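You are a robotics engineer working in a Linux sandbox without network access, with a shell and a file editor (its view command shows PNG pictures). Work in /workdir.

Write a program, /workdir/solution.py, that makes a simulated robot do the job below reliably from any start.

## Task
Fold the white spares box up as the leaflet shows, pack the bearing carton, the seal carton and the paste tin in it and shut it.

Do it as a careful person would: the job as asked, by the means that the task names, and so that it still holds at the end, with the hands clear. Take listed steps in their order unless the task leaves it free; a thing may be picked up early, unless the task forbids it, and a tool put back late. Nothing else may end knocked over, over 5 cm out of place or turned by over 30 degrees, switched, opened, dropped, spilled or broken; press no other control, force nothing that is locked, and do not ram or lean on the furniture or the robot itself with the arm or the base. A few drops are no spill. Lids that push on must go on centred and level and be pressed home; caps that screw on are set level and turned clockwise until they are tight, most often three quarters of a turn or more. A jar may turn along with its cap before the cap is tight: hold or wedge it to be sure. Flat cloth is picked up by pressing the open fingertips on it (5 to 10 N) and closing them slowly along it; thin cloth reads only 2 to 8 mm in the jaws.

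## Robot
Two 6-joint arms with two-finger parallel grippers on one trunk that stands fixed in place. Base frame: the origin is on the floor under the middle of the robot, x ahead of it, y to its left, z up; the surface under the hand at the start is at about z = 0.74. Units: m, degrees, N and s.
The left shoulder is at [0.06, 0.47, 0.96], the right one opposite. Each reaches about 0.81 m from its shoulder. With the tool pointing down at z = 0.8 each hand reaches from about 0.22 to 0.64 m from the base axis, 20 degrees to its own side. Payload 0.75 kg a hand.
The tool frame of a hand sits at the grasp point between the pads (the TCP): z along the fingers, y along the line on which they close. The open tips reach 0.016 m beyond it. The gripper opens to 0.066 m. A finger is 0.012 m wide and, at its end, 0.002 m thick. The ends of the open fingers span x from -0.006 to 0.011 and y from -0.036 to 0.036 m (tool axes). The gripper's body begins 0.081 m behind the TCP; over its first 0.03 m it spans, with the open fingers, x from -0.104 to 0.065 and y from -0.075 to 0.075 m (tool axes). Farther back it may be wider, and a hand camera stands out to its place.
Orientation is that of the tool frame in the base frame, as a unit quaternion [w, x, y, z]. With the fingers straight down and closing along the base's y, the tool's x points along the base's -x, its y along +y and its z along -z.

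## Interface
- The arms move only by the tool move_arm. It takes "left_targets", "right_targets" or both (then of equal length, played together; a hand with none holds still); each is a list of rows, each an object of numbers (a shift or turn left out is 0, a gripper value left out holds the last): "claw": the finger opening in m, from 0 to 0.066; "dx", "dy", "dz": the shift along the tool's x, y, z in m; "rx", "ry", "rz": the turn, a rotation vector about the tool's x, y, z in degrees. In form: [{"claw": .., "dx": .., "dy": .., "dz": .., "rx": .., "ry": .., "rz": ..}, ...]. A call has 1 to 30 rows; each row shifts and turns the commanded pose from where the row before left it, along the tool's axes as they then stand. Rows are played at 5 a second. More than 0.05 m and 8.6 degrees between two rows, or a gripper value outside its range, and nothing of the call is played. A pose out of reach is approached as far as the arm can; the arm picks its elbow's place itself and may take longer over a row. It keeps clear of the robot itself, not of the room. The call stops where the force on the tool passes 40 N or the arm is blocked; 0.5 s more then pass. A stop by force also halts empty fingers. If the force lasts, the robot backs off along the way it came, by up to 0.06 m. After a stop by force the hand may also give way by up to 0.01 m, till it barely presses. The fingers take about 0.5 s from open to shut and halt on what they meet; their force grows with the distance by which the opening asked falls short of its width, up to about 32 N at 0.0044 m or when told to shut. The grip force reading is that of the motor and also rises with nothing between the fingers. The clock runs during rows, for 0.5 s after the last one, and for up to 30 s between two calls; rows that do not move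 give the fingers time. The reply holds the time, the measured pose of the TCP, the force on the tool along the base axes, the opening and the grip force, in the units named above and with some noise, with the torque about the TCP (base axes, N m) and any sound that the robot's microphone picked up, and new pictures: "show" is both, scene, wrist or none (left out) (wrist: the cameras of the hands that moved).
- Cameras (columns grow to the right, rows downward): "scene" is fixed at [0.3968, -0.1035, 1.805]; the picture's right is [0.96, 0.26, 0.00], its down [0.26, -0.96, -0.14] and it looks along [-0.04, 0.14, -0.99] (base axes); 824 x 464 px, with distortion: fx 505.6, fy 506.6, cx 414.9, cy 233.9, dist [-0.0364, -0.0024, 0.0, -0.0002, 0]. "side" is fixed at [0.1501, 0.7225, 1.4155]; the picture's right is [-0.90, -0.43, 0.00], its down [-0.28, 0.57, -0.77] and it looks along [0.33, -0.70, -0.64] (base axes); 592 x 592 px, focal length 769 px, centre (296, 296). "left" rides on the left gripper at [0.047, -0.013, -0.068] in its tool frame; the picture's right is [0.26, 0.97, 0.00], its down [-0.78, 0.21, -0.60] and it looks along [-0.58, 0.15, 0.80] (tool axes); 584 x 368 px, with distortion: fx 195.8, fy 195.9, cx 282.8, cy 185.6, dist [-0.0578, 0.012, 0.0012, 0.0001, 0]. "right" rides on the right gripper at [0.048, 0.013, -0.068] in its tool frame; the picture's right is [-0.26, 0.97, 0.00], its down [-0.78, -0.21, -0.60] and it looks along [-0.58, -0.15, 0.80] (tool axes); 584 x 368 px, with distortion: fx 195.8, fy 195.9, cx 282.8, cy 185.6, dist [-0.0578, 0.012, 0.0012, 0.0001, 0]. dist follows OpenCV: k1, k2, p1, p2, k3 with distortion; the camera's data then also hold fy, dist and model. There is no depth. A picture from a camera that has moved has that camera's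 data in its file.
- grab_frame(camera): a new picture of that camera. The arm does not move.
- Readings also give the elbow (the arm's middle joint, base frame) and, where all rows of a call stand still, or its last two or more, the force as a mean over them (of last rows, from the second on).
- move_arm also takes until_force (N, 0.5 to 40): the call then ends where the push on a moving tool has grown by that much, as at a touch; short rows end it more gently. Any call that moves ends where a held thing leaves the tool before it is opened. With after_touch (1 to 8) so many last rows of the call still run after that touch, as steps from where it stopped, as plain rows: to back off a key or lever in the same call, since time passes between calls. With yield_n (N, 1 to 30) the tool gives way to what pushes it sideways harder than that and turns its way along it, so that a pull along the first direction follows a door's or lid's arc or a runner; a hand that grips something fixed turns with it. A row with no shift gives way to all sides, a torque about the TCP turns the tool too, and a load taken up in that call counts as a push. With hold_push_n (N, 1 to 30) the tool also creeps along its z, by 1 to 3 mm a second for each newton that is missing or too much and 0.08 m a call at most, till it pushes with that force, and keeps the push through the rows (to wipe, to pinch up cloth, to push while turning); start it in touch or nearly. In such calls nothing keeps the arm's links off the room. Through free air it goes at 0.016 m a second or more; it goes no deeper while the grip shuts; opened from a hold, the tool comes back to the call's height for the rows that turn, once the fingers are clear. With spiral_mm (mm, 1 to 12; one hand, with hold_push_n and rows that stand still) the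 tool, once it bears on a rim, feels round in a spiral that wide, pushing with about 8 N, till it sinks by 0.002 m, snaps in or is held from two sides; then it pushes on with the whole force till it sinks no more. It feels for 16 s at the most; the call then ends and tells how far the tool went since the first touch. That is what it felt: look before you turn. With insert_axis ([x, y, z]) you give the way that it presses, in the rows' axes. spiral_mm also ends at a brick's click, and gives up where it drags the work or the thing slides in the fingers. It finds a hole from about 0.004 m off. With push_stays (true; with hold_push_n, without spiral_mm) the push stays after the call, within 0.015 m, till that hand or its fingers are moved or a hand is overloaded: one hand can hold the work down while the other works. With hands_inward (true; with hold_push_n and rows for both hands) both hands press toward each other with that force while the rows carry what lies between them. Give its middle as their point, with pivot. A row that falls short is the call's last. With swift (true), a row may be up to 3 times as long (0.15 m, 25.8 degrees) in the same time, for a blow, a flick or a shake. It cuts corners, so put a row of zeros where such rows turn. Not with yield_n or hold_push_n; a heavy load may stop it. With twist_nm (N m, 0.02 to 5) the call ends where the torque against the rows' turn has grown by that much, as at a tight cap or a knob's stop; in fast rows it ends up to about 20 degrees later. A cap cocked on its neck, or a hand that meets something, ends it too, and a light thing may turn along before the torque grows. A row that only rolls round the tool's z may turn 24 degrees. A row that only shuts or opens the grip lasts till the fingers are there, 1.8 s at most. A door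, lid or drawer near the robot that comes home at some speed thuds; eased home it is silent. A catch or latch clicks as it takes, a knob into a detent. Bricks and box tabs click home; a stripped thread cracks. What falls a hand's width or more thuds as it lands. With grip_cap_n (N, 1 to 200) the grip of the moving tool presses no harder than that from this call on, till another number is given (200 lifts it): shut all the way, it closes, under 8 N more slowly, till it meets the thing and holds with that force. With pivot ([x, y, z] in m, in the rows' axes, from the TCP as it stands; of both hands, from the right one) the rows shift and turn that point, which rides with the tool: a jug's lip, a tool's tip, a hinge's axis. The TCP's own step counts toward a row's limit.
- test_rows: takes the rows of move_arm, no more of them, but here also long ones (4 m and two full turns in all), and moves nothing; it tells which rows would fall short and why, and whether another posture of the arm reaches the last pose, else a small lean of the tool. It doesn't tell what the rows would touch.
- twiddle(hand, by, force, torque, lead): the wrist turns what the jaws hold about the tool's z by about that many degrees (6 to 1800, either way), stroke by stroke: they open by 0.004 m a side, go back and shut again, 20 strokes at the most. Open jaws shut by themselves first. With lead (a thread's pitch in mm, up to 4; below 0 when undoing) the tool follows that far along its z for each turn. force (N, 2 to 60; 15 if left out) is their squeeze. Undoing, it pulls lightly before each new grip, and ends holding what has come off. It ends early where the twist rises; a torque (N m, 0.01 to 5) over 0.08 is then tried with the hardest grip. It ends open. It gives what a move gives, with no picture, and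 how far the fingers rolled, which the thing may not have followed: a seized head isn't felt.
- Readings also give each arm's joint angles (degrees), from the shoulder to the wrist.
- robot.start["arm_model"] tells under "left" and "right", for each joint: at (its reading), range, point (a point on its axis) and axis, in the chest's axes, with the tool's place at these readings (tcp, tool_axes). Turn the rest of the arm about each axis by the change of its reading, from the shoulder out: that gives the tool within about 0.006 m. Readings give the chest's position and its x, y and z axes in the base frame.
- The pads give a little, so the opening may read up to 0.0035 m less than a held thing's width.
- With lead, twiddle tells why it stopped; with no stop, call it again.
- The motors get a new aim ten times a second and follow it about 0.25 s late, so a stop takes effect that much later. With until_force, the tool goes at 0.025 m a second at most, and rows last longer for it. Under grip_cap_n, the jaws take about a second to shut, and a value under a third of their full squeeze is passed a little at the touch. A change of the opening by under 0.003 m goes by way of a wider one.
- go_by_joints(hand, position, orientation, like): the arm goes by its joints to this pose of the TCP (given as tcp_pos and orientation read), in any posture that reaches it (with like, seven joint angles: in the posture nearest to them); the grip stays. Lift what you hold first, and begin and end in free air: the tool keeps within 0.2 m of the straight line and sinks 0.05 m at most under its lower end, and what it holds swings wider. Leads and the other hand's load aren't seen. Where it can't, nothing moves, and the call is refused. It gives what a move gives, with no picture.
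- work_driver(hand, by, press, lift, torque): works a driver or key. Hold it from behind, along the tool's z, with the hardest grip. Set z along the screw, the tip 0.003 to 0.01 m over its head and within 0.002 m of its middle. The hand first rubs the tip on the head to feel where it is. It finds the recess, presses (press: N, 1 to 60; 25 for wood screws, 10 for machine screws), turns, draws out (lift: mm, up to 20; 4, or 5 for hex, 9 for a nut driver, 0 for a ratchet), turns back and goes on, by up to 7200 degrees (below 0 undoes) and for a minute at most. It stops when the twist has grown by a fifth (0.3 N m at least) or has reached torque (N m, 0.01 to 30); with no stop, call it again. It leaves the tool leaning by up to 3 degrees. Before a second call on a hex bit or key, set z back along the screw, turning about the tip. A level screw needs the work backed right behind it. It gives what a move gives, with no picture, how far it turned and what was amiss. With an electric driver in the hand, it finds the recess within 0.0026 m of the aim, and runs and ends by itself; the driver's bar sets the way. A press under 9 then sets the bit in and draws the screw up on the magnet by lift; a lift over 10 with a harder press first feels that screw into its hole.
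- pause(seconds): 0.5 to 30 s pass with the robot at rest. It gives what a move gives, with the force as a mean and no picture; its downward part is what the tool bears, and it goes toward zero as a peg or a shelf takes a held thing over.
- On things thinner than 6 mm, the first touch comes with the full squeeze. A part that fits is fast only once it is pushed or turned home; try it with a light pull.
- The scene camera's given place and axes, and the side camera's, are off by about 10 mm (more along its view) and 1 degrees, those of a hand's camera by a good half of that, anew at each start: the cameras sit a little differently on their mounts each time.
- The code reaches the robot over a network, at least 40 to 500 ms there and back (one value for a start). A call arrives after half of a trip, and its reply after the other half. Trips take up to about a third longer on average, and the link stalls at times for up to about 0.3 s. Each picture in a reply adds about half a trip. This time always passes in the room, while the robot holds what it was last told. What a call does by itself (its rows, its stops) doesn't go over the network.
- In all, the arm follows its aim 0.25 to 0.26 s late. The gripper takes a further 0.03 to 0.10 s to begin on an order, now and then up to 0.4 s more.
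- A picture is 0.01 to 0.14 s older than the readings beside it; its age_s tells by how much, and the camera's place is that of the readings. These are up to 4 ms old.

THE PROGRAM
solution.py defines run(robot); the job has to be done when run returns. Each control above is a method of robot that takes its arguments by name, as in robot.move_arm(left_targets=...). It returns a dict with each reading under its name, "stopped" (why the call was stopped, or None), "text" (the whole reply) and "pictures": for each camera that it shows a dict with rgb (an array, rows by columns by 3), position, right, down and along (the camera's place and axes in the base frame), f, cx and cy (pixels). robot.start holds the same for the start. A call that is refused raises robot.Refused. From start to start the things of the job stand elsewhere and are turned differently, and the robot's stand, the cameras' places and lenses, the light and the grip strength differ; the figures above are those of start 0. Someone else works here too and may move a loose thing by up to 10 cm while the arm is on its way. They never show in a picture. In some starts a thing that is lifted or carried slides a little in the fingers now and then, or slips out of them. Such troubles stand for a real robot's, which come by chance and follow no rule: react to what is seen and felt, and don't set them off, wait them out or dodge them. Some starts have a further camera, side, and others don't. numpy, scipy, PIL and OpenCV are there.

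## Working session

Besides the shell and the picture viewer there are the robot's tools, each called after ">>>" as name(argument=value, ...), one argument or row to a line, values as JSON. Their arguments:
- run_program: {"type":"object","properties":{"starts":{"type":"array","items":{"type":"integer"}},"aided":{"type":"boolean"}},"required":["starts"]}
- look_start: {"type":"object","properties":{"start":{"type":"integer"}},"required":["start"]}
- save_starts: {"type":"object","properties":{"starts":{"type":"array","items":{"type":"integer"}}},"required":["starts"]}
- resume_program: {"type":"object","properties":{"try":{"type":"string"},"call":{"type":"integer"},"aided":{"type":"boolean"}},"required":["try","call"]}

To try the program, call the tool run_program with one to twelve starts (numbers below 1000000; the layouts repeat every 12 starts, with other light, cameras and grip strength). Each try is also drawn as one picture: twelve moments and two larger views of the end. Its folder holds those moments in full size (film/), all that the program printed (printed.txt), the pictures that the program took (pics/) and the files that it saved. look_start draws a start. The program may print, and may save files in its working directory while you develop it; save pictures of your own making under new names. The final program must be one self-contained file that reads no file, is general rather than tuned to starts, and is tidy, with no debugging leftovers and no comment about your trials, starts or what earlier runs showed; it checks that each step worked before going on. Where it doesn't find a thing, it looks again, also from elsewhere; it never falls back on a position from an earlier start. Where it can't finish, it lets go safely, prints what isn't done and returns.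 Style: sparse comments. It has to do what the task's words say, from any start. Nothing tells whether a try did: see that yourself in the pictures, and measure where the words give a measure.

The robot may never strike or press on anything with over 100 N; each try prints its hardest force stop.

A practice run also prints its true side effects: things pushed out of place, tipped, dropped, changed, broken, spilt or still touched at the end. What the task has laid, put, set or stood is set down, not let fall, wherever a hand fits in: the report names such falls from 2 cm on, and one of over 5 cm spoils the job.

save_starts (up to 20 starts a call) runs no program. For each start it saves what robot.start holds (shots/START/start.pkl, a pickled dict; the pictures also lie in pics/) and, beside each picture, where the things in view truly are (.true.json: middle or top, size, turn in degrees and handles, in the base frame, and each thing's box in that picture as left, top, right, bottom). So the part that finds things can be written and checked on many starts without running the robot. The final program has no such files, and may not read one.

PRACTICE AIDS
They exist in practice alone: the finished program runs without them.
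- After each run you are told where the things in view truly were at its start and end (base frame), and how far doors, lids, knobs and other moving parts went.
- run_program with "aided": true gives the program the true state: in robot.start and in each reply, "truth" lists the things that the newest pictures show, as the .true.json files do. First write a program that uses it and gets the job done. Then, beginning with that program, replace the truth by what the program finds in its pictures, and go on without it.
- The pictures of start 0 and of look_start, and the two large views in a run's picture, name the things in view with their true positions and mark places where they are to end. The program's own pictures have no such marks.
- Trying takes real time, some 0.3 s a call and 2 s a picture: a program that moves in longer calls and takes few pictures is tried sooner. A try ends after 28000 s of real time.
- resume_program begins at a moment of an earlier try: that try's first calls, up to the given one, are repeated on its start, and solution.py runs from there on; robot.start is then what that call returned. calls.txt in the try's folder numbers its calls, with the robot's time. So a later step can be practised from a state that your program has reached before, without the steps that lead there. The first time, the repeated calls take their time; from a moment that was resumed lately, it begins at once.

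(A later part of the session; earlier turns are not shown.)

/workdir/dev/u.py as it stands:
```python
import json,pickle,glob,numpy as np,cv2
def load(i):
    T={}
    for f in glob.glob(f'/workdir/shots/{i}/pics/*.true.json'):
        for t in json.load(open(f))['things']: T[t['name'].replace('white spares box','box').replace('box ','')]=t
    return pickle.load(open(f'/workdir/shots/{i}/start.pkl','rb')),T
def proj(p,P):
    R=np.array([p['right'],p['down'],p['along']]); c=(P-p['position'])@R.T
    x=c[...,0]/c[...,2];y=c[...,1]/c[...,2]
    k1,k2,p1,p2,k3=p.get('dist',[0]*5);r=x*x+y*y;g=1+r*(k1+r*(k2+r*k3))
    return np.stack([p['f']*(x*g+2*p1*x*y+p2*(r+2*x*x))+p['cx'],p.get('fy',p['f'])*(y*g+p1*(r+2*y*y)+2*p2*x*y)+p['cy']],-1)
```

```bash
cd /workdir && for s in 13 14; do echo == $s; cat runs/045_start$s/log.txt | cut -c1-330; done
```

```text
== 13

## survey t=0 
3 blank 1.00 0.68 464,-47,-1; 
3 bearing carton 0.80 393,259,320; 
3 seal carton 0.91 522,232,267; 
3 paste tin 0.91 623,234,0; l 7 7.00 ; r 7 7.00 ; 
74 bearing carton 0.80 396,258,320 err 0,-3,0; 
74 seal carton 0.91 525,231,267 err -1,-1,1; 
74 paste tin 0.91 626,233,0 err -1,-2,0; (ck 75) 
## fold_sides t=113 
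75 side- R 60,0,1 8 33,55,42: 0 o56 e-4,0,1 F23 | 9 o55 e-2,0,1 F28 | 19 o55 e-1,1,1 F29 | 28 o54 e0,2,0 F29 | 12 o48 e4,2,-1 F25 | => 469,-49,-1 Sn12 (ck 95) 
95 side- R 60,-10,-1 14 33,55,59: 11 o59 e-2,-2,1 F21 | 22 o58 e-1,-2,1 F27 | 32 o57 e1,-1,0 F27 | 42 o56 e2,0,0 F28 | 45 o56 e3,2,1 F31 | => 474,-46,0 Sn19 (ck 113) 
113 side- R 60,-10,1 16 33,53,68: 19 o59 e-5,-1,1 F27 | 30 o58 e-3,0,1 F27 | 41 o56 e0,1,0 F27 | 52 o54 e1,2,1 F29 | 62 o52 e2,4,1 F30 | => 478,-46,0 Sn29 (ck 131) 
131 side- R 60,-10,1 21 26,21,110: 23 o59 e-4,-1,1 F25 | 33 o58 e-2,-1,1 F28 | 43 o56 e-1,0,1 F28 | 52 o54 e0,1,1 F29 | 62 o52 e1,2,1 F30 | => 490,-43,1 Sn22 (ck 149) 
149 side- R 60,-10,-1 18 26,54,63: 23 o59 e-3,-1,1 F26 | 31 o58 e-2,-1,1 F27 | 41 o56 e0,0,1 F27 | 50 o54 e1,0,0 F29 | 58 o53 e2,2,1 F25 | => 494,-40,1 Sn27 (ck 167) 
167 side- R 60,-10,1 20 26,20,110: 28 o60 e-4,-1,1 F26 | 38 o58 e-2,-1,1 F28 | 46 o57 e0,0,1 F25 | 56 o54 e1,1,1 F30 | 67 o50 e2,2,1 F24 | => 504,-39,2 Sn33 (ck 185) 
185 side- R 60,-20,1 23 26,23,110: 26 o60 e-2,-2,1 F27 | 35 o59 e-1,-1,1 F28 | 45 o57 e0,-1,1 F28 | 56 o54 e1,0,1 F28 | 66 o52 e3,1,2 F31 | => 517,-37,2 Sn34 (ck 203) 
203 side- R 60,-20,1 23 26,23,110: 31 o61 e-2,-2,1 F26 | 37 o59 e0,-1,1 F27 | 48 o57 e0,-1,1 F28 | 62 o52 e2,0,1 F27 | 79 o43 e4,0,0 F28 | 106 o20 e5,1,0 F21 | => 526,-35,2 Sn48 (ck 222) 
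FAILED fold_sides: no side is up n=222 t=386 real=292 cpu=17 Sn48
== 14

## survey t=0 
3 blank 0.69 0.68 411,-34,6; 
3 bearing carton 0.86 426,266,165; 
3 seal carton 0.89 673,275,23; 
3 paste tin 0.93 323,211,0; l 7 7.00 ; r 7 7.00 ; 
76 bearing carton 0.86 388,270,165 err -1,-2,0; 
76 seal carton 0.89 635,279,23 err -3,-1,0; 
76 paste tin 0.93 285,215,0 err -1,-1,0; (ck 77) 
## fold_sides t=139 
77 side+ R -60,0,1 8 33,55,42: 0 o58 e1,-1,0 F16 | 10 o58 e0,-2,0 F27 | 20 o57 e-2,-3,0 F24 | 30 o56 e-2,-3,0 F24 | 38 o52 e-1,-3,0 F23 | => 367,-31,5 Sf14 (ck 98) 
98 side+ R -60,0,-1 14 47,50,78: 5 o58 e3,0,2 F16 | 11 o58 e0,-2,0 F25 | 13 o56 e-1,-2,0 F22 | 13 o48 e-2,-2,-1 F21 | 13 o45 e-1,-1,-1 F23 | => 359,-32,4 Sf13 (ck 117) 
117 side+ R -60,0,-1 14 47,51,77: 13 o63 e2,0,0 F22 | 28 o62 e-1,-2,0 F25 | 44 o58 e-2,-2,0 F18 | 60 o55 e-2,-2,1 F23 | 72 o50 e1,-1,2 F23 | => 349,-34,4 Sf34 (ck 136) 
136 side+ R -60,0,-1 23 47,18,131: 34 o58 e2,0,0 F20 | 55 o53 e-1,-1,0 F24 | 70 o50 e-1,-1,1 F22 | 97 o37 e-2,0,0 F18 | 118 o26 e-1,0,0 F24 | 130 o15 e1,1,1 F23 | => 340,-35,4 Sf67 (ck 156) 
156 slide R -60,30,1 405,-35,3:  o2 e1,-1,-1 F21 | => 409,-36,3  (ck 173) 
173 side+ R -60,0,1 0 0,60,35,-60,0: 69 o66 e1,0,-1 F22 | 85 o66 e-1,0,-1 F20 | 103 o53 e-2,0,-1 F19 | 125 o42 e-6,-1,-2 F21 | 135 o31 e-5,-1,0 F21 | 141 o19 e-3,-1,5 F21 | 149 o19 e-2,-1,9 F27 | 161 o19 e-7,-1,1 F25 | => 408,-37,2 Eff-38 Ebf-38 (ck 204) 
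204 side- R 30,0,1 8 33,55,42: 0 o54 e-4,-1,1 F22 | 10 o53 e-3,-1,0 F27 | 19 o53 e-1,0,-1 F28 | 28 o53 e0,1,-1 F30 | 35 o50 e1,2,-1 F29 | 
   [215] stopped in row 2 (right hand): the force on the tool passed its limit at 40 N (the readings are from after the stop)

215 TROUBLE a side is flat (an arm was stopped in row 2 (right hand): the force on the tool passed its limit at 40 N (the readings are from after the stop); the commanded pose is now the measured one) 0.00 ; => 417,-34,1 Sn13 (ck 225) 
225 side- L -60,0,1 0 0,-60,22,60,-45: 13 o66 e-3,-1,0 F11 | 26 o66 e-5,0,-3 F12 | 52 o66 e-4,-2,0 F10 | 82 o62 e1,-2,-1 F14 | 108 o43 e3,-1,-1 F14 | 136 o26 e4,2,-2 F16 | 148 o18 e2,1,5 F37 | => 421,-37,-1 Sn78 Efn-21 Ebn-21 (ck 254) 
254 side- L -60,0,1 0 0,-60,22,60,135: 79 o66 e0,-1,-1 F14 | 94 o57 e1,-1,-1 F15 | 112 o46 e3,1,-2 F15 | 128 o36 e5,1,-2 F15 | 142 o27 e6,3,-2 F13 | 152 o18 e5,2,0 F24 | 161 o18 e4,2,2 F28 | 162 o18 e4,2,2 F31 | => 422,-38,-2 Sn91 Efn-40 Ebn-40 (ck 283) 
## fold_ears t=565 
283 slide L 0,0,1 382,-25,3:  o2 e0,-1,-1 F18 | => 382,-26,3  (ck 298) 
298 front ear+ L -50,4,-1 169 -40,-110,8,-60,0: 31 o2 e-1,0,-2 F14 | 99 o2 e-1,-1,-2 F8 | 165 o2 e-6,-3,-1 F25 | => 382,-26,3 Eff89 (ck 322) 
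322 front ear- R 50,12,-1 169 50,165,22,-90,-135: 29 o2 e0,0,1 F6 | 98 o3 e6,-1,1 F20 | 165 o2 e2,-2,0 F6 | => 382,-25,2 Sn84 Efn90 Ebn-38 (ck 348) 
348 back ear+ R 0,0,1 169 -40,110,8,0,-45: 30 o2 e-2,0,-5 F17 | 99 o2 e-1,0,-3 F14 | 163 o2 e-4,0,-5 F25 | => 381,-24,2 Ebf90 (ck 373) 
373 back ear- R 0,0,-1 82 0,110,8,0,0: 1 o2 e1,-3,-1 F14 | 42 o2 e3,-2,-1 F11 | 81 o2 e3,0,-1 F9 | => 379,-23,2 Ebn43 (ck 398) 
398 back ear- R 0,0,1 169 40,110,8,-30,-90: 84 o2 e1,0,-2 F11 | 126 o2 e0,0,-2 F11 | 166 o2 e4,-1,-1 F18 | => 378,-22,2 Sn90 Ebn91 (ck 423) 
## fold_front t=879 
423 inner L 0,0,1 8 33,56,42: 1 o57 e0,3,1 F23 | 10 o57 e0,1,0 F27 | 20 o56 e1,0,0 F29 | 30 o56 e1,-2,0 F29 | 39 o54 e2,-2,0 F30 | => 377,-27,1 I6 (ck 441) 
441 slide L 0,0,-1 405,-25,3:  o2 e1,1,0 F19 | => 405,-28,3 Sn88 (ck 458) 
458 front L -35,0,1 15,-30,46,30,0 -70,35,0,-90: F10 T12 I46 o0 e5,1,6 F6 | F72 T0 I22 b4,-6,-3 o0 e2,0,1 F13 | F90 T14 I47 b4,-7,-3 o44 e-1,-3,2 F14 | Sf89 T22 I135 b4,-6,-3 o31 e-4,-6,1 F13 | T48 I126 b3,-3,-2 o13 e-7,-7,-6 F7 | 
479 top R 76: 
   [480] stopped in row 9 (left hand): the held thing left the tool

   [482] stopped in row 3 (left hand): the held thing left the tool
Sn90 Sf90 F90 T59 I120 b8,2,-1 o9 e-4,0,-7 F1 |  b8,2,-1 o0 e2,5,10 F4 |  b8,2,-1 o0 e0,3,2 F7 |  b8,2,-1 o0 e0,3,1 F13 | T63 I117 b8,2,-1 o0 e1,3,1 F15 | T74 I107 b8,2,-1 o0 e0,2,0 F22 | T76 I105 b8,2,-1 o8 e-4,0,-7 F1 | => 413,-26,2 Sn90 Sf90 Ebf88 F90 T70 I108 (ck 514) 
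## fold_lid t=1039 
514 wing+ R 10,-10,-1 8 33,47,43: 0 o49 e2,1,-1 F30 | 10 o49 e-1,0,0 F25 | 21 o48 e-2,0,0 F24 | 29 o44 e-1,-1,0 F20 | 13 o37 e-2,-1,-2 F20 | => 406,-25,0 Sf87 F52 I74 Wf13 (ck 534) 
534 wing+ R 10,-10,-1 22 47,43,91: 10 o63 e3,0,0 F28 | 28 o61 e0,-1,0 F25 | 48 o58 e0,-1,1 F23 | 67 o53 e0,0,2 F23 | 83 o46 e2,0,3 F25 | => 401,-25,-1 Wf39 (ck 553) 
553 wing+ R 10,-10,-1 29 47,22,131: 43 o61 e0,0,0 F27 | 61 o56 e-1,0,0 F19 | 84 o46 e-1,1,0 F22 | 107 o35 e-1,0,0 F22 | 125 o26 e-1,1,-1 F24 | 137 o18 e1,1,0 F23 | => 397,-25,-1 Wf70 (ck 572) 
572 wing+ R 10,-10,-1 44 40,7,172: 79 o55 e-2,0,0 F26 | 87 o54 e-1,0,0 F23 | 99 o50 e-2,0,0 F22 | 109 o47 e-1,0,-1 F22 | 118 o43 e-1,0,0 F23 | 172 o5 e4,1,2 F24 | => 391,-24,-2 Wf94 (ck 591) 
591 slide R 0,0,-1 425,-30,8:  o2 e-1,1,-1 F10 | => 423,-31,8 T40 (ck 606) 
606 wing- R -10,0,-1 8 33,47,43: 0 o47 e0,0,1 F22 | 10 o46 e-1,0,0 F27 | 19 o46 e1,1,0 F28 | 4 o40 e4,1,-1 F26 | 4 o39 e4,1,-2 F27 | => 428,-30,7 Wn4 (ck 627) 
627 wing- R -10,0,1 21 47,48,78: 4 o56 e-3,1,1 F27 | 7 o55 e0,1,0 F27 | 7 o51 e3,1,-1 F26 | 7 o50 e4,2,0 F27 | 7 o43 e5,2,-1 F35 | => 434,-30,7 Wn7 (ck 647) 
647 wing- R 15,0,1 21 47,47,82: 7 o57 e-3,-1,1 F27 | 16 o56 e0,0,0 F25 | 6 o51 e4,1,-1 F25 | 6 o50 e5,1,0 F29 | 6 o42 e6,1,-1 F36 | => 441,-29,7 Wn6 (ck 667) 
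667 wing- R 15,0,1 21 47,47,80: 6 o57 e-3,-1,1 F28 | 7 o56 e0,0,0 F28 | 7 o52 e2,0,-1 F29 | 7 o51 e4,1,0 F31 | 7 o44 e5,1,-1 F32 | => 446,-27,7 Wn7 (ck 687) 
687 wing- R 40,0,1 21 47,47,82: 7 o57 e-3,0,1 F24 | 19 o56 e0,0,0 F27 | 5 o51 e3,0,-1 F27 | 5 o50 e4,1,-1 F34 | 5 o43 e5,1,-1 F34 | => 452,-25,7 Wn5 (ck 707) 
707 wing- R 40,0,1 21 47,48,80: 5 o56 e-3,0,1 F28 | 7 o55 e0,0,0 F28 | 7 o52 e4,1,-1 F25 | 7 o51 e4,1,0 F32 | 7 o44 e5,1,-1 F23 | => 457,-26,7 Wn7 (ck 727) 
727 slide R 0,0,1 425,-30,8:  o2 e1,0,0 F16 | => 425,-30,7  (ck 742) 
742 wing- R -10,0,1 21 47,47,82: 7 o56 e-4,0,1 F29 | 7 o55 e0,1,0 F27 | 7 o52 e2,1,-1 F26 | 7 o52 e4,2,0 F28 | 7 o40 e6,2,-2 F32 | => 431,-29,8 Wn7 (ck 762) 
762 wing- R 15,0,1 21 47,47,82: 7 o57 e-3,-1,1 F29 | 18 o56 e0,0,0 F26 | 5 o51 e2,0,-1 F29 | 5 o51 e4,1,0 F31 | 5 o41 e5,1,-1 F30 | => 436,-28,8 Wn5 (ck 782) 
782 wing- R 15,0,1 21 47,48,79: 5 o57 e-3,0,1 F29 | 17 o57 e0,0,0 F25 | 6 o52 e5,1,-1 F25 | 6 o51 e4,1,0 F27 | 6 o43 e5,1,-1 F34 | => 441,-27,7 Wn6 (ck 802) 
802 wing- R 15,0,1 21 47,47,80: 6 o57 e-3,0,1 F25 | 6 o56 e0,0,0 F28 | 6 o52 e3,1,-1 F28 | 6 o51 e4,1,0 F33 | 6 o43 e5,1,-1 F34 | => 447,-26,7 Wn6 (ck 822) 
822 wing- R 40,0,1 21 47,47,80: 6 o56 e-3,-1,1 F25 | 16 o56 e1,0,0 F27 | 6 o56 e3,0,0 F30 | 6 o53 e5,1,0 F26 | 6 o41 e7,1,-2 F30 | => 453,-26,7 Wn6 (ck 842) 
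842 wing- R 40,0,1 21 47,47,80: 6 o56 e-2,0,1 F26 | 15 o56 e0,0,0 F29 | 6 o52 e4,1,-1 F26 | 6 o47 e5,1,-2 F30 | 6 o41 e5,1,-2 F33 | => 459,-26,7 Wn6 (ck 862) 
FAILED fold_lid: a lid wing is not up n=862 t=1767 real=1231 cpu=66 Sn89 Sf87 Efn89 Eff88 Ebn90 Ebf88 F51 T40 I73 Wn6 Wf93
```

```bash
cd /workdir && for s in 19 ; do echo == $s; cat runs/045_start$s/log.txt | sed 's/(the readings are from after the stop)//g; s/; the commanded pose is now the measured one//g; s/the force on the tool passed its limit/FORCE/g' | grep . | cut -c1-420; done
```

```text
== 19
## survey t=0 
3 blank 0.99 0.69 344,-41,30; 
3 bearing carton 0.76 317,282,104; 
3 seal carton 0.81 418,229,200; 
3 paste tin 0.90 509,246,0; l 7 7.00 ; r 6 4.00 ; 
69 bearing carton 0.76 335,282,104 err 3,-2,1; 
69 seal carton 0.81 436,229,200 err 1,-2,0; 
69 paste tin 0.90 527,246,0 err 1,-2,0; (ck 70) 
## fold_sides t=123 
70 side+ L 60,0,1 8 33,55,42: 0 o58 e4,0,1 F27 | 10 o57 e4,0,1 F24 | 20 o56 e3,0,0 F20 | 29 o52 e4,1,0 F18 | 38 o52 e3,1,0 F25 | => 359,-42,31 Sf14 (ck 90) 
90 side+ L 60,0,1 14 47,51,78: 12 o62 e2,0,1 F28 | 28 o61 e2,0,1 F21 | 44 o59 e2,0,1 F19 | 60 o55 e2,0,2 F24 | 74 o52 e2,-2,2 F28 | => 350,-52,32 Sf32 (ck 110) 
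110 side+ L 60,-10,1 23 47,17,131: 32 o62 e4,0,1 F26 | 54 o54 e2,1,0 F21 | 76 o46 e1,1,0 F20 | 97 o37 e1,0,0 F29 | 122 o24 e0,-1,-1 F31 | 136 o13 e1,-1,1 F30 | => 346,-53,32 Sf70 (ck 129) 
129 slide L 60,-30,-1 405,-35,3:  o2 e0,2,-2 F15 | => 406,-32,3  (ck 147) 
147 side+ R -60,0,1 0 -40,60,22,-30,0: 70 o66 e1,0,-2 F22 | 88 o62 e-1,-1,-3 F21 | 108 o51 e-4,-1,-3 F20 | 125 o41 e-6,-2,-5 F21 | 135 o30 e-5,-2,-2 F19 | 140 o19 e-2,-2,3 F20 | 149 o18 e-1,-2,7 F29 | 161 o19 e-6,-2,0 F25 | => 403,-33,2 Eff-37 Ebf-37 (ck 177) 
177 side- R 30,0,1 8 33,55,42: 0 o55 e-4,-1,1 F23 | 9 o55 e-3,-1,0 F28 | 19 o54 e-1,0,0 F30 | 28 o53 e1,2,0 F27 | 35 o49 e2,3,0 F30 | => 411,-33,1 Sn13 (ck 197) 
197 side- L -60,0,1 0 0,-60,22,60,-45: 13 o66 e-3,-1,0 F12 | 26 o66 e-6,-1,-3 F11 | 56 o66 e-3,-2,2 F11 | 83 o61 e2,-2,1 F18 | 110 o44 e4,-2,0 F14 | 138 o26 e5,0,-2 F20 | 149 o18 e3,0,6 F33 | => 414,-36,-1 Sn79 Efn-25 Ebn-25 (ck 226) 
226 side- L -60,0,1 0 0,-60,22,60,-135: 79 o66 e0,1,-1 F15 | 95 o56 e1,1,-2 F17 | 113 o46 e4,1,-2 F16 | 130 o36 e5,2,-3 F17 | 143 o26 e7,2,-2 F13 | 152 o16 e6,2,0 F22 | 161 o16 e5,2,3 F27 | 162 o17 e5,2,3 F27 | 162 o16 e5,2,3 F33 | => 413,-37,-1 Sn92 Efn-41 Ebn-41 (ck 257) 
## fold_ears t=505 
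257 slide L 0,0,1 382,-25,3:  o2 e0,-1,-1 F18 | => 382,-25,3  (ck 272) 
272 front ear+ L -50,8,-1 169 -40,-110,8,60,0: 31 o2 e-1,-2,-1 F18 | 99 o3 e0,0,1 F11 | 166 o2 e-7,-1,0 F25 | => 379,-25,4 Eff91 (ck 299) 
299 front ear- R 50,8,-1 169 50,165,35,-90,-90: 
   [308] stopped in row 11 (right hand): the held thing left the tool
27 o2 e0,3,12 F5 | 96 o2 e3,1,7 F21 | 164 o2 e0,3,7 F15 | => 376,-23,0 Sn82 Efn88 Ebn-43 (ck 326) 
326 back ear+ R 0,0,1 169 0,110,8,-60,90: 31 o2 e0,1,-3 F12 | 100 o2 e0,1,-1 F14 | 165 o2 e-2,0,-3 F26 | => 376,-22,1 Ebf90 (ck 353) 
353 back ear- R 0,0,-1 79 0,110,8,-90,0: -2 o2 e2,2,1 F6 | 38 o2 e1,1,0 F8 | 78 o2 e2,1,0 F10 | => 376,-22,1 Sn87 Ebn41 (ck 379) 
379 back ear- R 0,0,1 169 40,110,8,-30,-90: 83 o2 e0,1,1 F9 | 126 o2 e0,1,0 F12 | 166 o2 e4,1,0 F16 | => 375,-21,1 Sn90 Ebn89 (ck 403) 
## fold_front t=853 
403 inner L 12,0,1 11 33,58,45: 1 o59 e0,4,1 F27 | 11 o58 e1,2,0 F26 | 21 o58 e2,-1,0 F28 | 30 o57 e2,-2,0 F31 | 6 o52 e4,-6,-1 F23 | => 376,-30,1 Efn91 I5 (ck 423) 
423 slide L 0,0,1 405,-35,3:  o2 e0,-1,0 F6 | => 405,-35,3  (ck 439) 
439 front L -35,0,1 15,-30,46,30,0 -70,35,0,-90: F9 T12 I44 b2,-3,-1 o0 e6,2,7 F6 | F74 T1 I21 b4,-5,-2 o0 e2,0,1 F11 | F90 T15 I47 b4,-5,-2 o44 e0,-2,2 F14 | Sf90 T21 I136 b4,-5,-2 o31 e-4,-5,-2 F11 | T53 I124 b2,-3,-2 o11 e-7,-7,-8 F9 | 
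   [459] stopped in row 1 (left hand): the held thing left the tool
   [460] stopped in row 2 (left hand): the held thing left the tool
461 top R 72: Sf90 F90 T59 I120 b3,-3,-1 o10 e-7,-5,-8 F1 |  b3,-3,-1 o0 e0,1,2 F4 | T61 b3,-3,-1 o0 e0,1,1 F13 | T68 I112 b3,-3,-1 o0 e0,0,1 F16 | T76 I104 b3,-3,-1 o0 e0,0,0 F20 | 
   [478] heard: click, click
T80 I101 b3,-3,-1 o0 e0,-1,-1 F28 |  b3,-3,-1 o8 e-7,-5,-8 F10 | => 408,-38,3 Sf90 T78 I101 (ck 494) 
## fold_lid t=1018 
494 wing+ R 10,-10,-1 8 33,47,43: 1 o48 e2,0,1 F23 | 11 o48 e0,0,0 F25 | 21 o47 e0,0,0 F26 | 31 o46 e0,0,1 F24 | 39 o42 e1,0,0 F23 | => 403,-37,2 Wf15 (ck 514) 
514 wing+ R 10,-10,-1 23 47,41,95: 15 o61 e3,0,1 F27 | 33 o59 e0,0,1 F23 | 52 o55 e-1,-1,1 F23 | 71 o50 e0,-1,2 F23 | 88 o44 e2,0,3 F24 | => 397,-39,1 Wf37 (ck 533) 
533 wing+ R 10,-10,-1 28 47,21,131: 44 o57 e-1,1,0 F26 | 62 o52 e-1,1,0 F23 | 80 o46 e-1,1,0 F22 | 102 o35 e-1,1,0 F16 | 122 o24 e0,1,-1 F23 | 136 o16 e1,2,0 F23 | => 393,-39,0 Wf72 (ck 552) 
552 wing+ R 10,-10,-1 44 40,7,172: 79 o54 e-3,0,0 F22 | 87 o53 e-3,0,0 F22 | 99 o49 e-3,0,0 F20 | 109 o45 e-3,1,0 F21 | 118 o42 e-2,1,0 F21 | 172 o5 e2,1,2 F23 | 
   [564] stopped in row 1 (right hand): FORCE at 40 N 
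564 TROUBLE a lid wing is not up (an arm was stopped in row 1 (right hand): FORCE at 40 N ) 0.00 ; => 380,-32,-4 Wf93 (ck 573) 
573 slide R 0,0,1 425,-30,8:  o2 e-1,-1,1 F15 | => 424,-30,8  (ck 588) 
588 wing- R -10,0,-1 8 33,47,44: 1 o48 e-1,0,1 F26 | 10 o48 e0,0,0 F27 | 20 o48 e3,1,0 F28 | 30 o47 e5,1,0 F30 | 40 o46 e6,2,1 F31 | => 432,-29,8 Wn15 (ck 609) 
609 wing- R 15,0,1 23 47,42,94: 13 o58 e-4,0,1 F24 | 28 o57 e1,0,0 F25 | 43 o54 e3,1,1 F29 | 59 o51 e5,2,1 F33 | 76 o47 e6,3,3 F36 | 
   [620] stopped in row 1 (right hand): FORCE at 41 N 
620 TROUBLE a lid wing is not up (an arm was stopped in row 1 (right hand): FORCE at 41 N ) 0.00 ; => 448,-20,11 Wn37 (ck 628) 
628 wing- R 40,0,1 28 40,23,124: 39 o61 e-1,1,1 F24 | 53 o58 e1,1,0 F30 | 69 o52 e3,1,1 F30 | 88 o44 e5,1,0 F27 | 111 o32 e6,1,-1 F27 | 115 o19 e5,2,0 F33 | => 457,-17,12 Wn61 (ck 647) 
647 slide R 0,0,1 425,-30,8:  o2 e0,0,-1 F16 | => 424,-31,8  (ck 663) 
663 wing- R -10,0,-1 40 33,7,172: 68 o56 e2,0,1 F24 | 83 o50 e4,0,0 F24 | 90 o49 e3,0,0 F29 | 100 o45 e5,0,-1 F30 | 108 o42 e8,1,-1 F25 | 164 o11 e5,2,2 F35 | 
   [675] stopped in row 4 (right hand): FORCE at 40 N 
675 TROUBLE a lid wing is not up (an arm was stopped in row 4 (right hand): FORCE at 40 N ) 0.00 ; => 447,-22,12 Wn88 (ck 683) 
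683 wing- R -10,0,1 44 26,9,172: 88 o51 e0,1,0 F24 | 88 o51 e0,1,0 F25 | 90 o51 e1,1,0 F28 | 94 o50 e3,1,0 F29 | 102 o48 e6,2,-1 F25 | 172 o9 e4,2,1 F32 | => 453,-22,12 Wn96 (ck 702) 
702 slide R 0,0,1 415,-20,1:  o2 e-1,1,0 F16 | => 413,-19,1  (ck 719) 
719 tuck R 0,0,-1 8 33,47,44: 1 o49 e-1,-3,1 F23 | 11 o48 e-1,-2,1 F24 | 21 o48 e0,-1,1 F27 | 31 o47 e1,0,1 F28 | 38 o43 e3,1,0 F30 | 
   [730] stopped in row 2 (right hand): FORCE at 44 N 
730 TROUBLE the lid flap is not up (an arm was stopped in row 2 (right hand): FORCE at 44 N ) 0.00 ; => 413,-15,2 K15 (ck 740) 
740 tuck R 0,0,-1 22 47,42,93: 0 o56 e1,2,4 F26 | 8 o55 e1,2,0 F23 | 8 o52 e1,1,0 F25 | 8 o48 e2,1,1 F31 | 8 o37 e3,3,-1 F28 | => 413,-16,2 K8 (ck 758) 
758 tuck R 0,0,-1 21 47,47,82: 8 o58 e1,-4,1 F28 | 24 o56 e1,-3,0 F28 | 11 o51 e1,-1,0 F28 | 11 o51 e3,-1,1 F31 | 11 o41 e4,3,-1 F28 | => 414,-12,2 K11 (ck 776) 
776 tuck R 0,0,-1 21 47,45,87: 11 o58 e0,-5,1 F25 | 28 o56 e1,-2,0 F27 | 43 o54 e2,-1,0 F29 | 59 o50 e3,0,1 F29 | 76 o46 e4,1,2 F33 | => 415,5,1 K36 (ck 794) 
794 tuck R 0,0,1 27 47,25,124: 38 o60 e-1,-1,1 F20 | 54 o56 e0,0,1 F27 | 79 o46 e0,1,0 F29 | 99 o38 e2,3,0 F32 | 121 o26 e2,4,-1 F28 | => 415,8,1 K63 (ck 813) 
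## pack_all t=1671 
816 paste tin 0.86 527,247,0 err 1,-1,0; 
816 paste tin L 527,247,0 416,-28,301 16: 
820 paste tin 0.80 527,247,0 err 1,-1,0;  o42 e0,1,0 F5 |  o42 e0,-1,1 F16 | 
834 paste tin 0.82 415,-28,0 err -1,1,0; => 415,8,1  (ck 840) 
843 seal carton 0.86 436,230,201 err 1,-1,2; 
843 seal carton L 436,230,201 375,21,181 0: 
847 seal carton 0.77 436,229,200 err 1,-2,0;  o44 e1,-1,0 F9 |  o44 e-1,0,1 F8 | 
862 seal carton 0.73 375,22,180 err 2,0,1; => 415,8,1  (ck 868) 
871 bearing carton 0.79 333,283,104 err 1,-1,1; 
871 bearing carton L 333,283,104 452,31,1 16: 
875 bearing carton 0.61 336,282,104 err 4,-2,1; 
875 TROUBLE the bearing carton is not packed (the bearing carton is not where it was) 0.00 ; => 415,8,1  (ck 882) 
885 bearing carton 0.78 333,284,104 err 1,0,1; 
885 bearing carton L 333,284,104 452,31,1 16: 
889 bearing carton 0.61 336,282,104 err 4,-2,1; 
889 TROUBLE the bearing carton is not packed (the bearing carton is not where it was) 0.00 ; => 415,8,1  (ck 896) 
899 bearing carton 0.79 333,283,104 err 1,-1,1; 
899 bearing carton L 333,283,104 452,31,1 16: 
903 bearing carton 0.64 336,282,105 err 4,-2,2;  o33 e1,-2,0 F8 |  o33 e5,-4,11 F16 | 
920 bearing carton 0.69 462,28,0 err 2,-2,-1; => 418,7,1  (ck 926) 
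## close t=1866 
926 lid R 1,46,1: I104 B3 L62 o2 e6,-11,-1 F22 | => 418,9,1 T75 I104 L21 (ck 953) 
953 lid R 0,0,1: L26 b0,4,0 o0 e0,-1,-1 F13 | B6 L48 b0,4,0 o0 e2,-2,-2 F7 | B-1 L70 b0,7,0 o0 e5,-3,10 F20 | Ebn94 Ebf97 B19 L89 b3,10,1 o0 e8,-11,0 F22 | 
   [972] stopped in row 4 (right hand): FORCE at 40 N 
972 TROUBLE the back wall is flat (an arm was stopped in row 4 (right hand): FORCE at 40 N ) 0.00 ; => 425,38,1 Ebn93 Ebf92 T73 I106 B12 L40 (ck 987) 
987 slide L 0,0,-1 415,-20,1:  o2 e0,1,-1 F18 | => 413,-20,2  (ck 1003) 
1003 lid R 0,0,-1:  o0 e0,-1,-2 F6 | L41 o0 e-1,-1,-2 F7 | B-2 L75 b0,6,0 o0 e5,1,7 F16 | B31 L81 b3,9,2 o0 e8,-7,4 F25 | Ebn121 Ebf128 B42 L76 b8,17,2 o0 e14,-15,6 F36 | => 419,-8,2 F64 T45 I72 B14 L37 (ck 1035) 
1035 lid R 0,0,1: Efn87 Eff87 F-0 T23 I99 B2 L27 K76 b3,-29,1 o0 e0,-1,-2 F6 | L35 K81 b3,-29,1 o0 e1,-2,0 F7 | 
   [1050] stopped in row 10 (right hand): FORCE at 40 N ; the commanded pose is now the measured on
1050 TROUBLE the back wall is flat (an arm was stopped in row 10 (right hand): FORCE at 40 N ) 0.00 ; => 432,-25,4 Efn87 Eff87 F14 T36 I68 B3 L31 K71 (ck 1065) 
1065 lid R 0,0,1: F10 T38 L37 o0 e2,-1,1 F6 | B13 L50 o0 e0,-1,-1 F6 | F13 B2 L56 K74 b-1,32,0 o0 e3,1,4 F12 |  b-4,75,0 o0 e1,3,6 F12 | B3 b-7,98,-1 o0 e-3,6,4 F11 | => 425,73,3 T38 B5 L39 (ck 1100) 
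FAILED close: the back wall is flat (an arm was stopped in row 10 (right hand): FORCE at 40 N ) n=1100 t=2274 real=1758 cpu=81 Sn90 Sf88 Efn87 Eff87 Ebn92 Ebf91 F14 T38 I69 B5 L39 Wn96 Wf93 K71
```

```bash
cd /workdir && for s in 20 23 ; do echo == $s; cat runs/045_start$s/log.txt | sed 's/(the readings are from after the stop)//g; s/; the commanded pose is now the measured one//g; s/the force on the tool passed its limit/FORCE/g' | grep . | cut -c1-300; done
```

```text
== 20
## survey t=0 
3 blank 0.64 0.55 395,-251,-33; 
3 bearing carton 0.83 467,34,236; 
3 seal carton 0.91 519,-27,-6; 
3 paste tin 0.88 382,-4,0; r 4 4.00 ; 
24 bearing carton 0.83 457,14,236 err -1,-1,2; 
24 seal carton 0.91 509,-47,-6 err 0,-3,0; 
24 paste tin 0.88 372,-24,0 err 1,-1,0; (ck 25) 
## fold_sides t=44 
28 bearing carton 0.83 462,13,234 err 4,-2,0; 
28 bearing carton R 462,13,234 624,-230,536 24: 
32 bearing carton 0.68 464,17,236 err 6,2,2;  o33 e1,1,3 F1 |  o33 e2,1,3 F15 | 
49 bearing carton 0.84 619,-231,176 err 0,-5,0; => 385,-271,-33  (ck 55) 
58 seal carton 0.90 512,-49,-6 err 3,-5,0; 
58 seal carton R 512,-49,-6 624,-150,24 32: 
62 seal carton 0.84 518,-49,-8 err 9,-5,-2;  o44 e1,2,0 F11 |  o44 e0,0,0 F14 | 
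74 seal carton 0.91 619,-155,24 err 2,-6,0; => 385,-271,-33  (ck 80) 
83 paste tin 0.84 376,-26,0 err 5,-3,0; 
83 paste tin R 376,-26,0 704,-198,270 40: 
87 paste tin 0.71 374,-24,0 err 3,-1,0;  o42 e-1,2,1 F9 |  o42 e2,0,1 F10 | 
102 paste tin 0.89 703,-199,0 err 0,-5,0; => 385,-271,-33  (ck 108) 
108 side- R 0,0,1 8 33,55,42: 0 o54 e-2,0,1 F22 | 10 o54 e-2,-1,1 F26 | 19 o53 e-1,0,1 F29 | 28 o53 e0,1,1 F30 | 37 o52 e0,2,1 F32 | 
   [119] stopped in row 3 (right hand): FORCE at 42 N 
119 TROUBLE no side is up (an arm was stopped in row 3 (right hand): FORCE at 42 N ) 0.00 ; => 389,-270,-34 Sn14 (ck 129) 
129 side- R 0,0,1 14 47,51,78: 11 o57 e-3,0,1 F23 | 19 o56 e-3,-1,1 F24 | 15 o50 e0,1,0 F26 | 15 o49 e1,2,1 F30 | 15 o46 e5,6,1 F25 | => 391,-274,-34 Sn15 (ck 147) 
147 side- R 0,0,1 15 47,50,80: 15 o62 e-4,1,1 F24 | 18 o60 e-2,1,1 F25 | 32 o58 e-1,2,2 F30 | 46 o57 e0,4,3 F33 | 60 o54 e2,5,4 F35 | 
   [158] stopped in row 3 (right hand): the held thing left the tool
=> 403,-284,-35 Sn28 (ck 166) 
166 side- R 0,0,1 20 47,15,131: 28 o57 e-3,0,1 F28 | 44 o55 e-2,0,1 F27 | 60 o51 e-1,1,1 F29 | 86 o41 e2,2,0 F30 | 106 o32 e3,3,1 F32 | 134 o10 e3,4,1 F30 | => 407,-286,-35 Sn71 (ck 185) 
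185 slide R 0,0,1 380,-160,-26:  o2 e-1,0,0 F9 | => 375,-155,-26  (ck 200) l 7 7.00 ; r 5 5.00 ; 
256 side+ R 0,0,-1 8 33,55,42: 0 o58 e2,-1,0 F26 | 10 o57 e1,-2,0 F22 | 20 o57 e1,-2,0 F23 | 8 o49 e-1,-2,-1 F21 | 8 o45 e-2,-1,-2 F15 | => 370,-152,-26 Sf8 (ck 276) 
276 side+ R 0,0,-1 13 47,53,71: 8 o62 e3,1,0 F27 | 23 o60 e0,-1,0 F22 | 38 o59 e0,-1,0 F22 | 54 o56 e0,0,1 F21 | 66 o52 e2,1,1 F25 | => 366,-151,-26 Sf29 (ck 296) 
296 side+ R -30,0,1 0 -40,60,35,-30,135: 31 o65 e2,0,2 F12 | 53 o65 e1,0,2 F13 | 74 o65 e0,0,1 F11 | 102 o56 e-5,-2,1 F15 | 119 o40 e-5,-2,0 F10 | 140 o24 e-6,-1,2 F17 | 151 o16 e-2,-1,7 F30 | 161 o16 e-6,-1,0 F23 | => 362,-151,-28 Sf84 Eff-37 Ebf-37 (ck 325) 
325 side- L -60,10,-1 -12 40,-60,8,-60,0: 71 o66 e-1,0,-1 F15 | 86 o62 e0,0,-2 F16 | 106 o52 e3,0,-1 F19 | 122 o40 e4,1,-2 F19 | 136 o30 e4,2,-1 F20 | 143 o20 e3,2,2 F24 | 151 o19 e2,1,6 F27 | 160 o17 e3,2,0 F21 | => 363,-152,-29 Efn-36 Ebn-36 (ck 354) 
## fold_ears t=669 
354 slide R 0,0,1 375,-175,-26:  o2 e0,0,-1 F10 | => 375,-174,-26  (ck 369) 
369 front ear+ R 50,4,1 83 -65,165,46,-60,90: 3 o2 e0,0,-3 F20 | 43 o2 e-2,0,-5 F19 | 82 o2 e0,-1,-4 F12 | => 377,-174,-25 Eff44 F-1 (ck 395) 
395 front ear+ R 0,0,-1 169 -65,165,35,-60,0: 85 o2 e-2,0,-3 F15 | 126 o2 e-1,0,-2 F13 | 167 o2 e1,0,0 F12 | => 382,-174,-24 Eff93 (ck 419) 
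419 front ear- R 0,0,-1 169 -65,165,46,-60,135: 32 o2 e3,2,0 F15 | 100 o2 e4,0,-1 F15 | 166 o2 e1,-1,0 F11 | => 376,-172,-25 Efn89 (ck 443) 
443 back ear+ R 0,0,1 169 -40,110,22,0,0: 30 o2 e-1,1,-1 F11 | 99 o2 e-1,1,-1 F9 | 166 o2 e-3,0,-1 F13 | => 376,-170,-25 Ebf89 (ck 467) 
467 TROUBLE an ear is not in (no arm can get at the back ear-) 0.00 ; => 376,-170,-25  (ck 473) 
473 TROUBLE an ear is not in (no arm can get at the back ear-) 0.00 ; => 376,-170,-25  (ck 479) 
479 TROUBLE an ear is not in (no arm can get at the back ear-) 0.00 ; => 376,-170,-25  (ck 485) 
485 TROUBLE an ear is not in (no arm can get at the back ear-) 0.00 ; => 376,-170,-25  (ck 491) 
491 TROUBLE an ear is not in (no arm can get at the back ear-) 0.00 ; => 376,-170,-25  (ck 497) 
497 TROUBLE an ear is not in (no arm can get at the back ear-) 0.00 ; => 376,-170,-25  (ck 503) 
FAILED fold_ears: an ear is not in (no arm can get at the back ear-) n=503 t=994 real=708 cpu=43 Sn88 Sf85 Efn89 Eff93 Ebn-36 Ebf89
== 23
## survey t=0 
3 blank 0.79 0.58 408,-243,-46; 
3 bearing carton 0.79 503,45,206; 
3 seal carton 0.73 370,-27,212; 
3 paste tin 0.92 634,-137,0; r 6 6.00 ; 
38 bearing carton 0.79 511,12,206 err -2,-2,-2; 
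38 seal carton 0.73 378,-60,212 err -1,-1,0; 
38 paste tin 0.92 642,-170,0 err -2,1,0; (ck 39) 
## fold_sides t=79 
42 bearing carton 0.79 512,12,206 err -1,-2,-2; 
42 bearing carton R 512,12,206 400,-566,236 32: 
46 bearing carton 0.70 512,12,204 err -1,-2,-4;  o33 e1,0,2 F13 |  o33 e2,0,2 F12 | 
64 bearing carton 0.83 398,-566,236 err -2,1,-2; => 416,-276,-46  (ck 70) 
73 seal carton 0.87 378,-61,212 err -1,-2,0; 
73 seal carton R 378,-61,212 336,-646,212 0: 
77 seal carton 0.79 379,-60,212 err 0,-1,0;  o44 e1,2,0 F12 |  o44 e2,0,1 F13 | 
93 seal carton 0.89 333,-647,212 err -1,2,0; => 416,-276,-46  (ck 99) 
99 side- R 0,0,1 8 33,55,42: 0 o57 e-2,2,1 F28 | 10 o56 e-1,0,1 F19 | 20 o55 e1,-1,1 F25 | 7 o50 e3,-1,0 F25 | 7 o48 e2,-1,-1 F26 | => 417,-278,-46 Sn7 (ck 119) 
119 side- R 0,0,1 13 47,53,69: 7 o61 e-4,0,1 F25 | 9 o59 e0,-2,1 F15 | 9 o56 e1,-1,0 F29 | 9 o51 e1,-1,0 F29 | 9 o53 e4,4,1 F30 | => 417,-281,-46 Sn8 (ck 139) 
139 side- R 0,0,1 13 47,53,70: 8 o59 e-4,2,1 F28 | 21 o58 e0,-1,0 F18 | 32 o57 e-1,-1,1 F27 | 46 o55 e0,0,1 F31 | 
   [149] stopped in row 7 (right hand): the held thing left the tool
19 o46 e6,3,-2 F17 | => 426,-295,-46 Sn19 (ck 160) 
160 side- R 0,0,1 16 47,47,87: 19 o62 e-4,2,1 F30 | 32 o58 e-2,1,1 F20 | 48 o55 e-2,1,1 F23 | 63 o52 e-1,2,1 F29 | 78 o48 e-1,3,2 F32 | => 428,-298,-46 Sn19 (ck 178) 
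178 side- R 0,0,1 16 47,48,85: 19 o61 e-3,0,1 F24 | 35 o58 e-2,0,1 F22 | 51 o56 e-2,0,1 F30 | 65 o53 e-1,2,1 F31 | 81 o49 e0,4,2 F30 | => 433,-302,-46 Sn40 (ck 196) 
196 side- R 0,0,1 22 47,17,131: 40 o59 e-1,1,1 F23 | 58 o54 e-1,1,0 F23 | 74 o49 e-1,1,0 F24 | 92 o41 e0,2,-1 F32 | 110 o33 e1,2,-1 F31 | 136 o12 e1,4,0 F31 | => 436,-305,-46 Sn71 (ck 215) 
215 slide R 0,0,1 380,-160,-26:  o2 e0,-1,0 F10 | => 376,-160,-26  (ck 230) l 7 7.00 ; r 5 5.00 ; 
286 side+ R 0,0,-1 8 33,55,42: 0 o58 e1,0,0 F26 | 10 o58 e1,0,0 F24 | 21 o57 e1,0,1 F23 | 31 o56 e1,0,1 F21 | 38 o50 e1,0,1 F18 | => 365,-157,-26 Sf12 (ck 306) 
306 side+ R -30,0,1 0 0,60,46,-30,0: 12 o65 e4,1,1 F15 | 31 o66 e6,0,2 F17 | 54 o66 e7,-1,3 F15 | 86 o61 e-1,0,2 F12 | 115 o43 e-5,0,1 F13 | 137 o25 e-5,0,1 F14 | 148 o16 e-1,1,8 F30 | 160 o17 e-5,0,2 F20 | 161 o17 e-6,1,0 F22 | => 362,-156,-28 Eff-37 Ebf-37 (ck 336) 
336 side- L -60,10,-1 -12 40,-60,8,-60,0: 70 o66 e0,0,-2 F16 | 86 o62 e1,0,-2 F19 | 104 o52 e2,0,-2 F18 | 119 o41 e2,0,-1 F17 | 134 o29 e3,0,-1 F16 | 143 o18 e2,0,2 F23 | 153 o18 e2,1,6 F28 | 160 o17 e4,1,1 F22 | 161 o17 e4,1,1 F27 | => 363,-157,-29 Sn89 Efn-38 Ebn-38 (ck 366) 
## fold_ears t=668 
366 slide R 0,0,1 375,-175,-26:  o2 e1,1,0 F13 | => 376,-174,-26  (ck 381) 
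381 front ear+ R 50,4,1 83 0,165,46,-30,135: 3 o2 e-2,0,-3 F23 | 42 o2 e-3,0,-4 F17 | 81 o2 e-1,0,-3 F19 | 
   [399] stopped in row 3 (left hand): FORCE at 40 N  (hand on the other arm); the commanded pose 
FAILED fold_ears: an arm was stopped in row 3 (left hand): FORCE at 40 N  (hand on the other arm) n=405 t=753 real=586 cpu=40 Sn88 Sf86 Efn-38 Eff43 Ebn-38 Ebf-37
```

```bash
cd /workdir && ls runs/045_start19; grep -n "^ *30[7-9]\b" runs/045_start19/calls.txt | cut -c1-600; grep -rh "left the tool" runs/*/printed.txt runs/*/calls.txt 2>/dev/null | cut -c1-260 | sort | uniq -c | sort -rn | head -8; grep -h -A1 "left the tool" runs/04[0-5]*/log.txt | cut -c1-200 | head -30
```

```text
calls.txt
ck
film
film.png
log.txt
pics
printed.txt
rec
solution.py
307:307 621.9 s move_arm
308:308 625.2 s move_arm
309:309 627.3 s move_arm
      1 h.Failed: an arm was stopped: stopped in row 19 (left hand): the held thing left the tool; the commanded pose is now the measured one
   [470] stopped in row 2 (left hand): the held thing left the tool

--
   [480] stopped in row 9 (left hand): the held thing left the tool

   [482] stopped in row 3 (left hand): the held thing left the tool
Sn90 Sf90 F90 T59 I120 b8,2,-1 o9 e-4,0,-7 F1 |  b8,2,-1 o0 e2,5,10 F4 |  b8,2,-1 o0 e0,3,2 F7 |  b8,2,-1 o0 e0,3,1 F13 | T63 I117 b8,2,-1 o0 e1,3,1 F15 | T74 I107 b8,2,-1 o0 e0,2,0 F22 | T76 I105 b8,
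--
   [308] stopped in row 11 (right hand): the held thing left the tool
27 o2 e0,3,12 F5 | 96 o2 e3,1,7 F21 | 164 o2 e0,3,7 F15 | => 376,-23,0 Sn82 Efn88 Ebn-43 (ck 326) 
--
   [459] stopped in row 1 (left hand): the held thing left the tool

   [460] stopped in row 2 (left hand): the held thing left the tool

--
   [158] stopped in row 3 (right hand): the held thing left the tool
=> 403,-284,-35 Sn28 (ck 166) 
--
   [149] stopped in row 7 (right hand): the held thing left the tool
19 o46 e6,3,-2 F17 | => 426,-295,-46 Sn19 (ck 160) 
```

```bash
cd /workdir && cp -r src src_045 && cat dev/ed.py dev/dry.py dev/feas.py
```

```text
import glob
def sub(f,a,b,n=1):
    f=glob.glob('/workdir/src/'+f+'*')[0] if '/' not in f else '/workdir/'+f
    s=open(f).read();assert s.count(a)>=1,(f,a);assert n==0 or s.count(a)==n,(f,a,s.count(a));open(f,'w').write(s.replace(a,b))
def cut(f,a,b,new):
    f=glob.glob('/workdir/src/'+f+'*')[0] if '/' not in f else '/workdir/'+f
    s=open(f).read();i=s.index(a);k=s.index(b,i+1) if b else len(s);open(f,'w').write(s[:i]+new+s[k:])
"""dry run on a kinematic stub"""
import sys,json,glob
sys.path.insert(0,'/workdir/dev')
from h import *
import h
from u import load
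class Fake:
    Refused=RuntimeError
    def __init__(s,i):
        s.s,s.things=load(i)
        s.T={h:forward(h,parked(h)) for h in SIDE};s.q={h:parked(h) for h in SIDE};s.c={h:WIDE for h in SIDE};s.t=0;s.start=s.reply()
    def reply(s):
        r=dict(t=s.t,text='t:',stopped=None,pictures=s.s['pictures'])
        for h in SIDE:
            q=s.q[h];d=np.degrees(q);d[[0,3,5]]*=-SIDE[h]
            r.update({h+'_orientation':[1,0,0,0],h+'_joint angles':np.insert(d,2,0),h+'_tcp_pos':forward(h,q)[:3,3],h+'_opening':max(s.c[h],J[0].wanted.size[1] if J and J[0].wanted else 0),h+'_contact_force':[0,0,0],h+'_moment':[0,0,0],h+'_gripper_force':0})
        return r
    def follow(s,h):
        c=inverse(h,s.T[h]);m,w=drag(c);s.q[h]=np.clip(s.q[h],c+m-w,c+m+w)
        if (np.any(c<LOW-.04) or np.any(c>HIGH+.04)) and s.t>s.__dict__.get('lt',-9)+5: s.lt=s.t;print('LIMIT',h,np.degrees(c),[f.name for f in traceback.extract_stack()][4:-3])
    def move_arm(s,**k):
        for h in SIDE:
            for w in k.get(h+'_targets',[]):
                s.T[h]=s.T[h]@pose(turn(np.radians([w.get(a,0) for a in('rx','ry','rz')])),[w.get(a,0) for a in('dx','dy','dz')]);s.c[h]=w.get('claw',s.c[h]);s.t+=.2;s.follow(h)
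        s.t+=.8
        return s.reply()
    def go_by_joints(s,hand,position,orientation,like):
        s.T[hand]=pose(Rotation.from_quat(np.roll(orientation,-1)).as_matrix(),position);s.follow(hand);s.t+=1.5;return s.reply()
    def grab_frame(s,camera): return s.reply()
    def pause(s,seconds): return s.reply()
J=[]
def fake(fn,f):
    old=getattr(Job,fn)
    def g(j,*a): old(j,*a);f(j,*a)
    setattr(Job,fn,g)
Job.measure=lambda j,p,parts:print('=>',ints(j.place*[1e3,1e3,57.3]),end=' ');Job.stayed=lambda j,p:True
_t=Job.trace;Job.trace=lambda j,n,a,*m,**k:_t(j,n,a,*m) if m else None
def cal(j,arm):
    J[:]=[j];arm.ready=True;p=Picture(j.robot.r.s['pictures'][arm.hand]);s=j.robot.r.s
    arm.mount=inv(pose(Rotation.from_quat(np.roll(s[arm.hand+'_orientation'],-1)).as_matrix(),s[arm.hand+'_tcp_pos'])@TIP)@p.given
Job.calibrate=cal
def spot(j,item,*a):
    if item.place is None:
        t=j.robot.r.things.get(item.name) or next(load(k)[1][item.name] for k in range(N%12,36,12) if item.name in load(k)[1]);item.place=np.r_[t['centre'][:2],np.radians(t['yaw'])]
    item.packed=j.in_box(item.place);return True
Job.spot=spot
fake('pinch',lambda j,n,*g:j.angles.update({n:{10:14,38:30,70:70}.get(j.angles[n],95)}))
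fake('stroke',lambda j,n,g:j.angles.update({n:88,**{e:-20 for e in family(n)[1:]}}))
fake('fold_ear',lambda j,n:j.angles.update({n:93}))
fake('roll_front',lambda j:j.angles.update(front=90,top=90,inner=90))
fake('shut',lambda j:j.angles.update(back=90,lid=90))
fake('slide',lambda j,p:setattr(j,'place',p))
N=int(sys.argv[1].split('start')[1].split('/')[0]);j0=load_job(sys.argv[1])
def begin(robot):
    j=Job(Spy(robot));j.__dict__.update(j0.__dict__);J[:]=[j];j.note(robot.start)
    if 'benches' not in j.__dict__:
        from cal4 import pic
        p=pic('/workdir/runs/044_start%d/pics/003_scene.png'%N);p.pose=j.scene_pose;Job.spot=Packer.spot;j.take_stock(p);Job.spot=spot
        j.benches=min(BENCHES, key=lambda benches: norm(benches['sides'][0][:2] - j.place[:2]))
    return j
h.begin=begin
main(Fake(N%12))
import sys;sys.path.insert(0,'/workdir/dev')
from h import *
from multiprocessing import Pool
class Got(Exception): pass
j=Job.__new__(Job);j.left,j.right=j.arms=Arm('left'),Arm('right');j.items=[];j.wanted=None;j.table=type('T',(),dict(boards=[],inside=lambda s,p:[1]))();j.left.ready=j.right.ready=True
old=Job.choose
def ch(s,*a,**k):
    p,h=old(s,*a,**k)
    raise Got(p,h)
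Job.choose=ch
S={'side+':88,'side-':88};E={**S,**{e+s:90 for e in('front ear','back ear') for s in'+-'}};F={**E,'front':90,'top':90,'inner':90};W={**F,'wing+':95,'wing-':95,'tuck':72}
e=lambda n:(n,{**S,**{k:30 for k in E if 'ear' in k}},lambda:j.fold_ear(n))
OPS=[('S+',{'side+':40},lambda:j.stroke('side+',165)),('S-',{'side-':40},lambda:j.stroke('side-',165)),e('front ear+'),e('front ear-'),e('back ear+'),e('back ear-'),('F',E,j.roll_front),('cl',W,j.clamp),
('W+',{**F,'wing+':60},lambda:j.pinch('wing+')),('W-',{**F,'wing-':60},lambda:j.pinch('wing-')),('L',W,j.lift_lid),('shut',{**W,'back':30,'lid':30},j.shut)]
if len(sys.argv)>4: OPS=[o for o in OPS if o[0] in sys.argv[4].split(',')]
def f(p):
    j.place=np.r_[p[:2],np.radians(p[2])];o=[]
    for n,a,op in OPS:
        j.angles=a;j.top=n=='top'
        try: op()
        except Got as g: pl,h=g.args;o.append('%s%-4d'%(pl.arm.hand[0],pl.cost+(h.cost if h else 0)+(169 if 'ear' in n else 40 if n[0]=='W' else 0))+(ints(pl.detail[0][1:3])+' '+ints(pl.detail[1].detail) if n=='F' else ''))
        except Failed: o.append('--   ')
    return '%5.2f %5.2f %3d  '%p+''.join(o)
print(' '*17+''.join('%-5s'%(n if len(n)<5 else n[0]+n[-1]) for n,*_ in OPS));t=time.time()
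for r in Pool(2).map(f,[(x,y,a) for a in eval(sys.argv[3]) for x in eval(sys.argv[1]) for y in eval(sys.argv[2])]): print(r)
print(time.time()-t)
```

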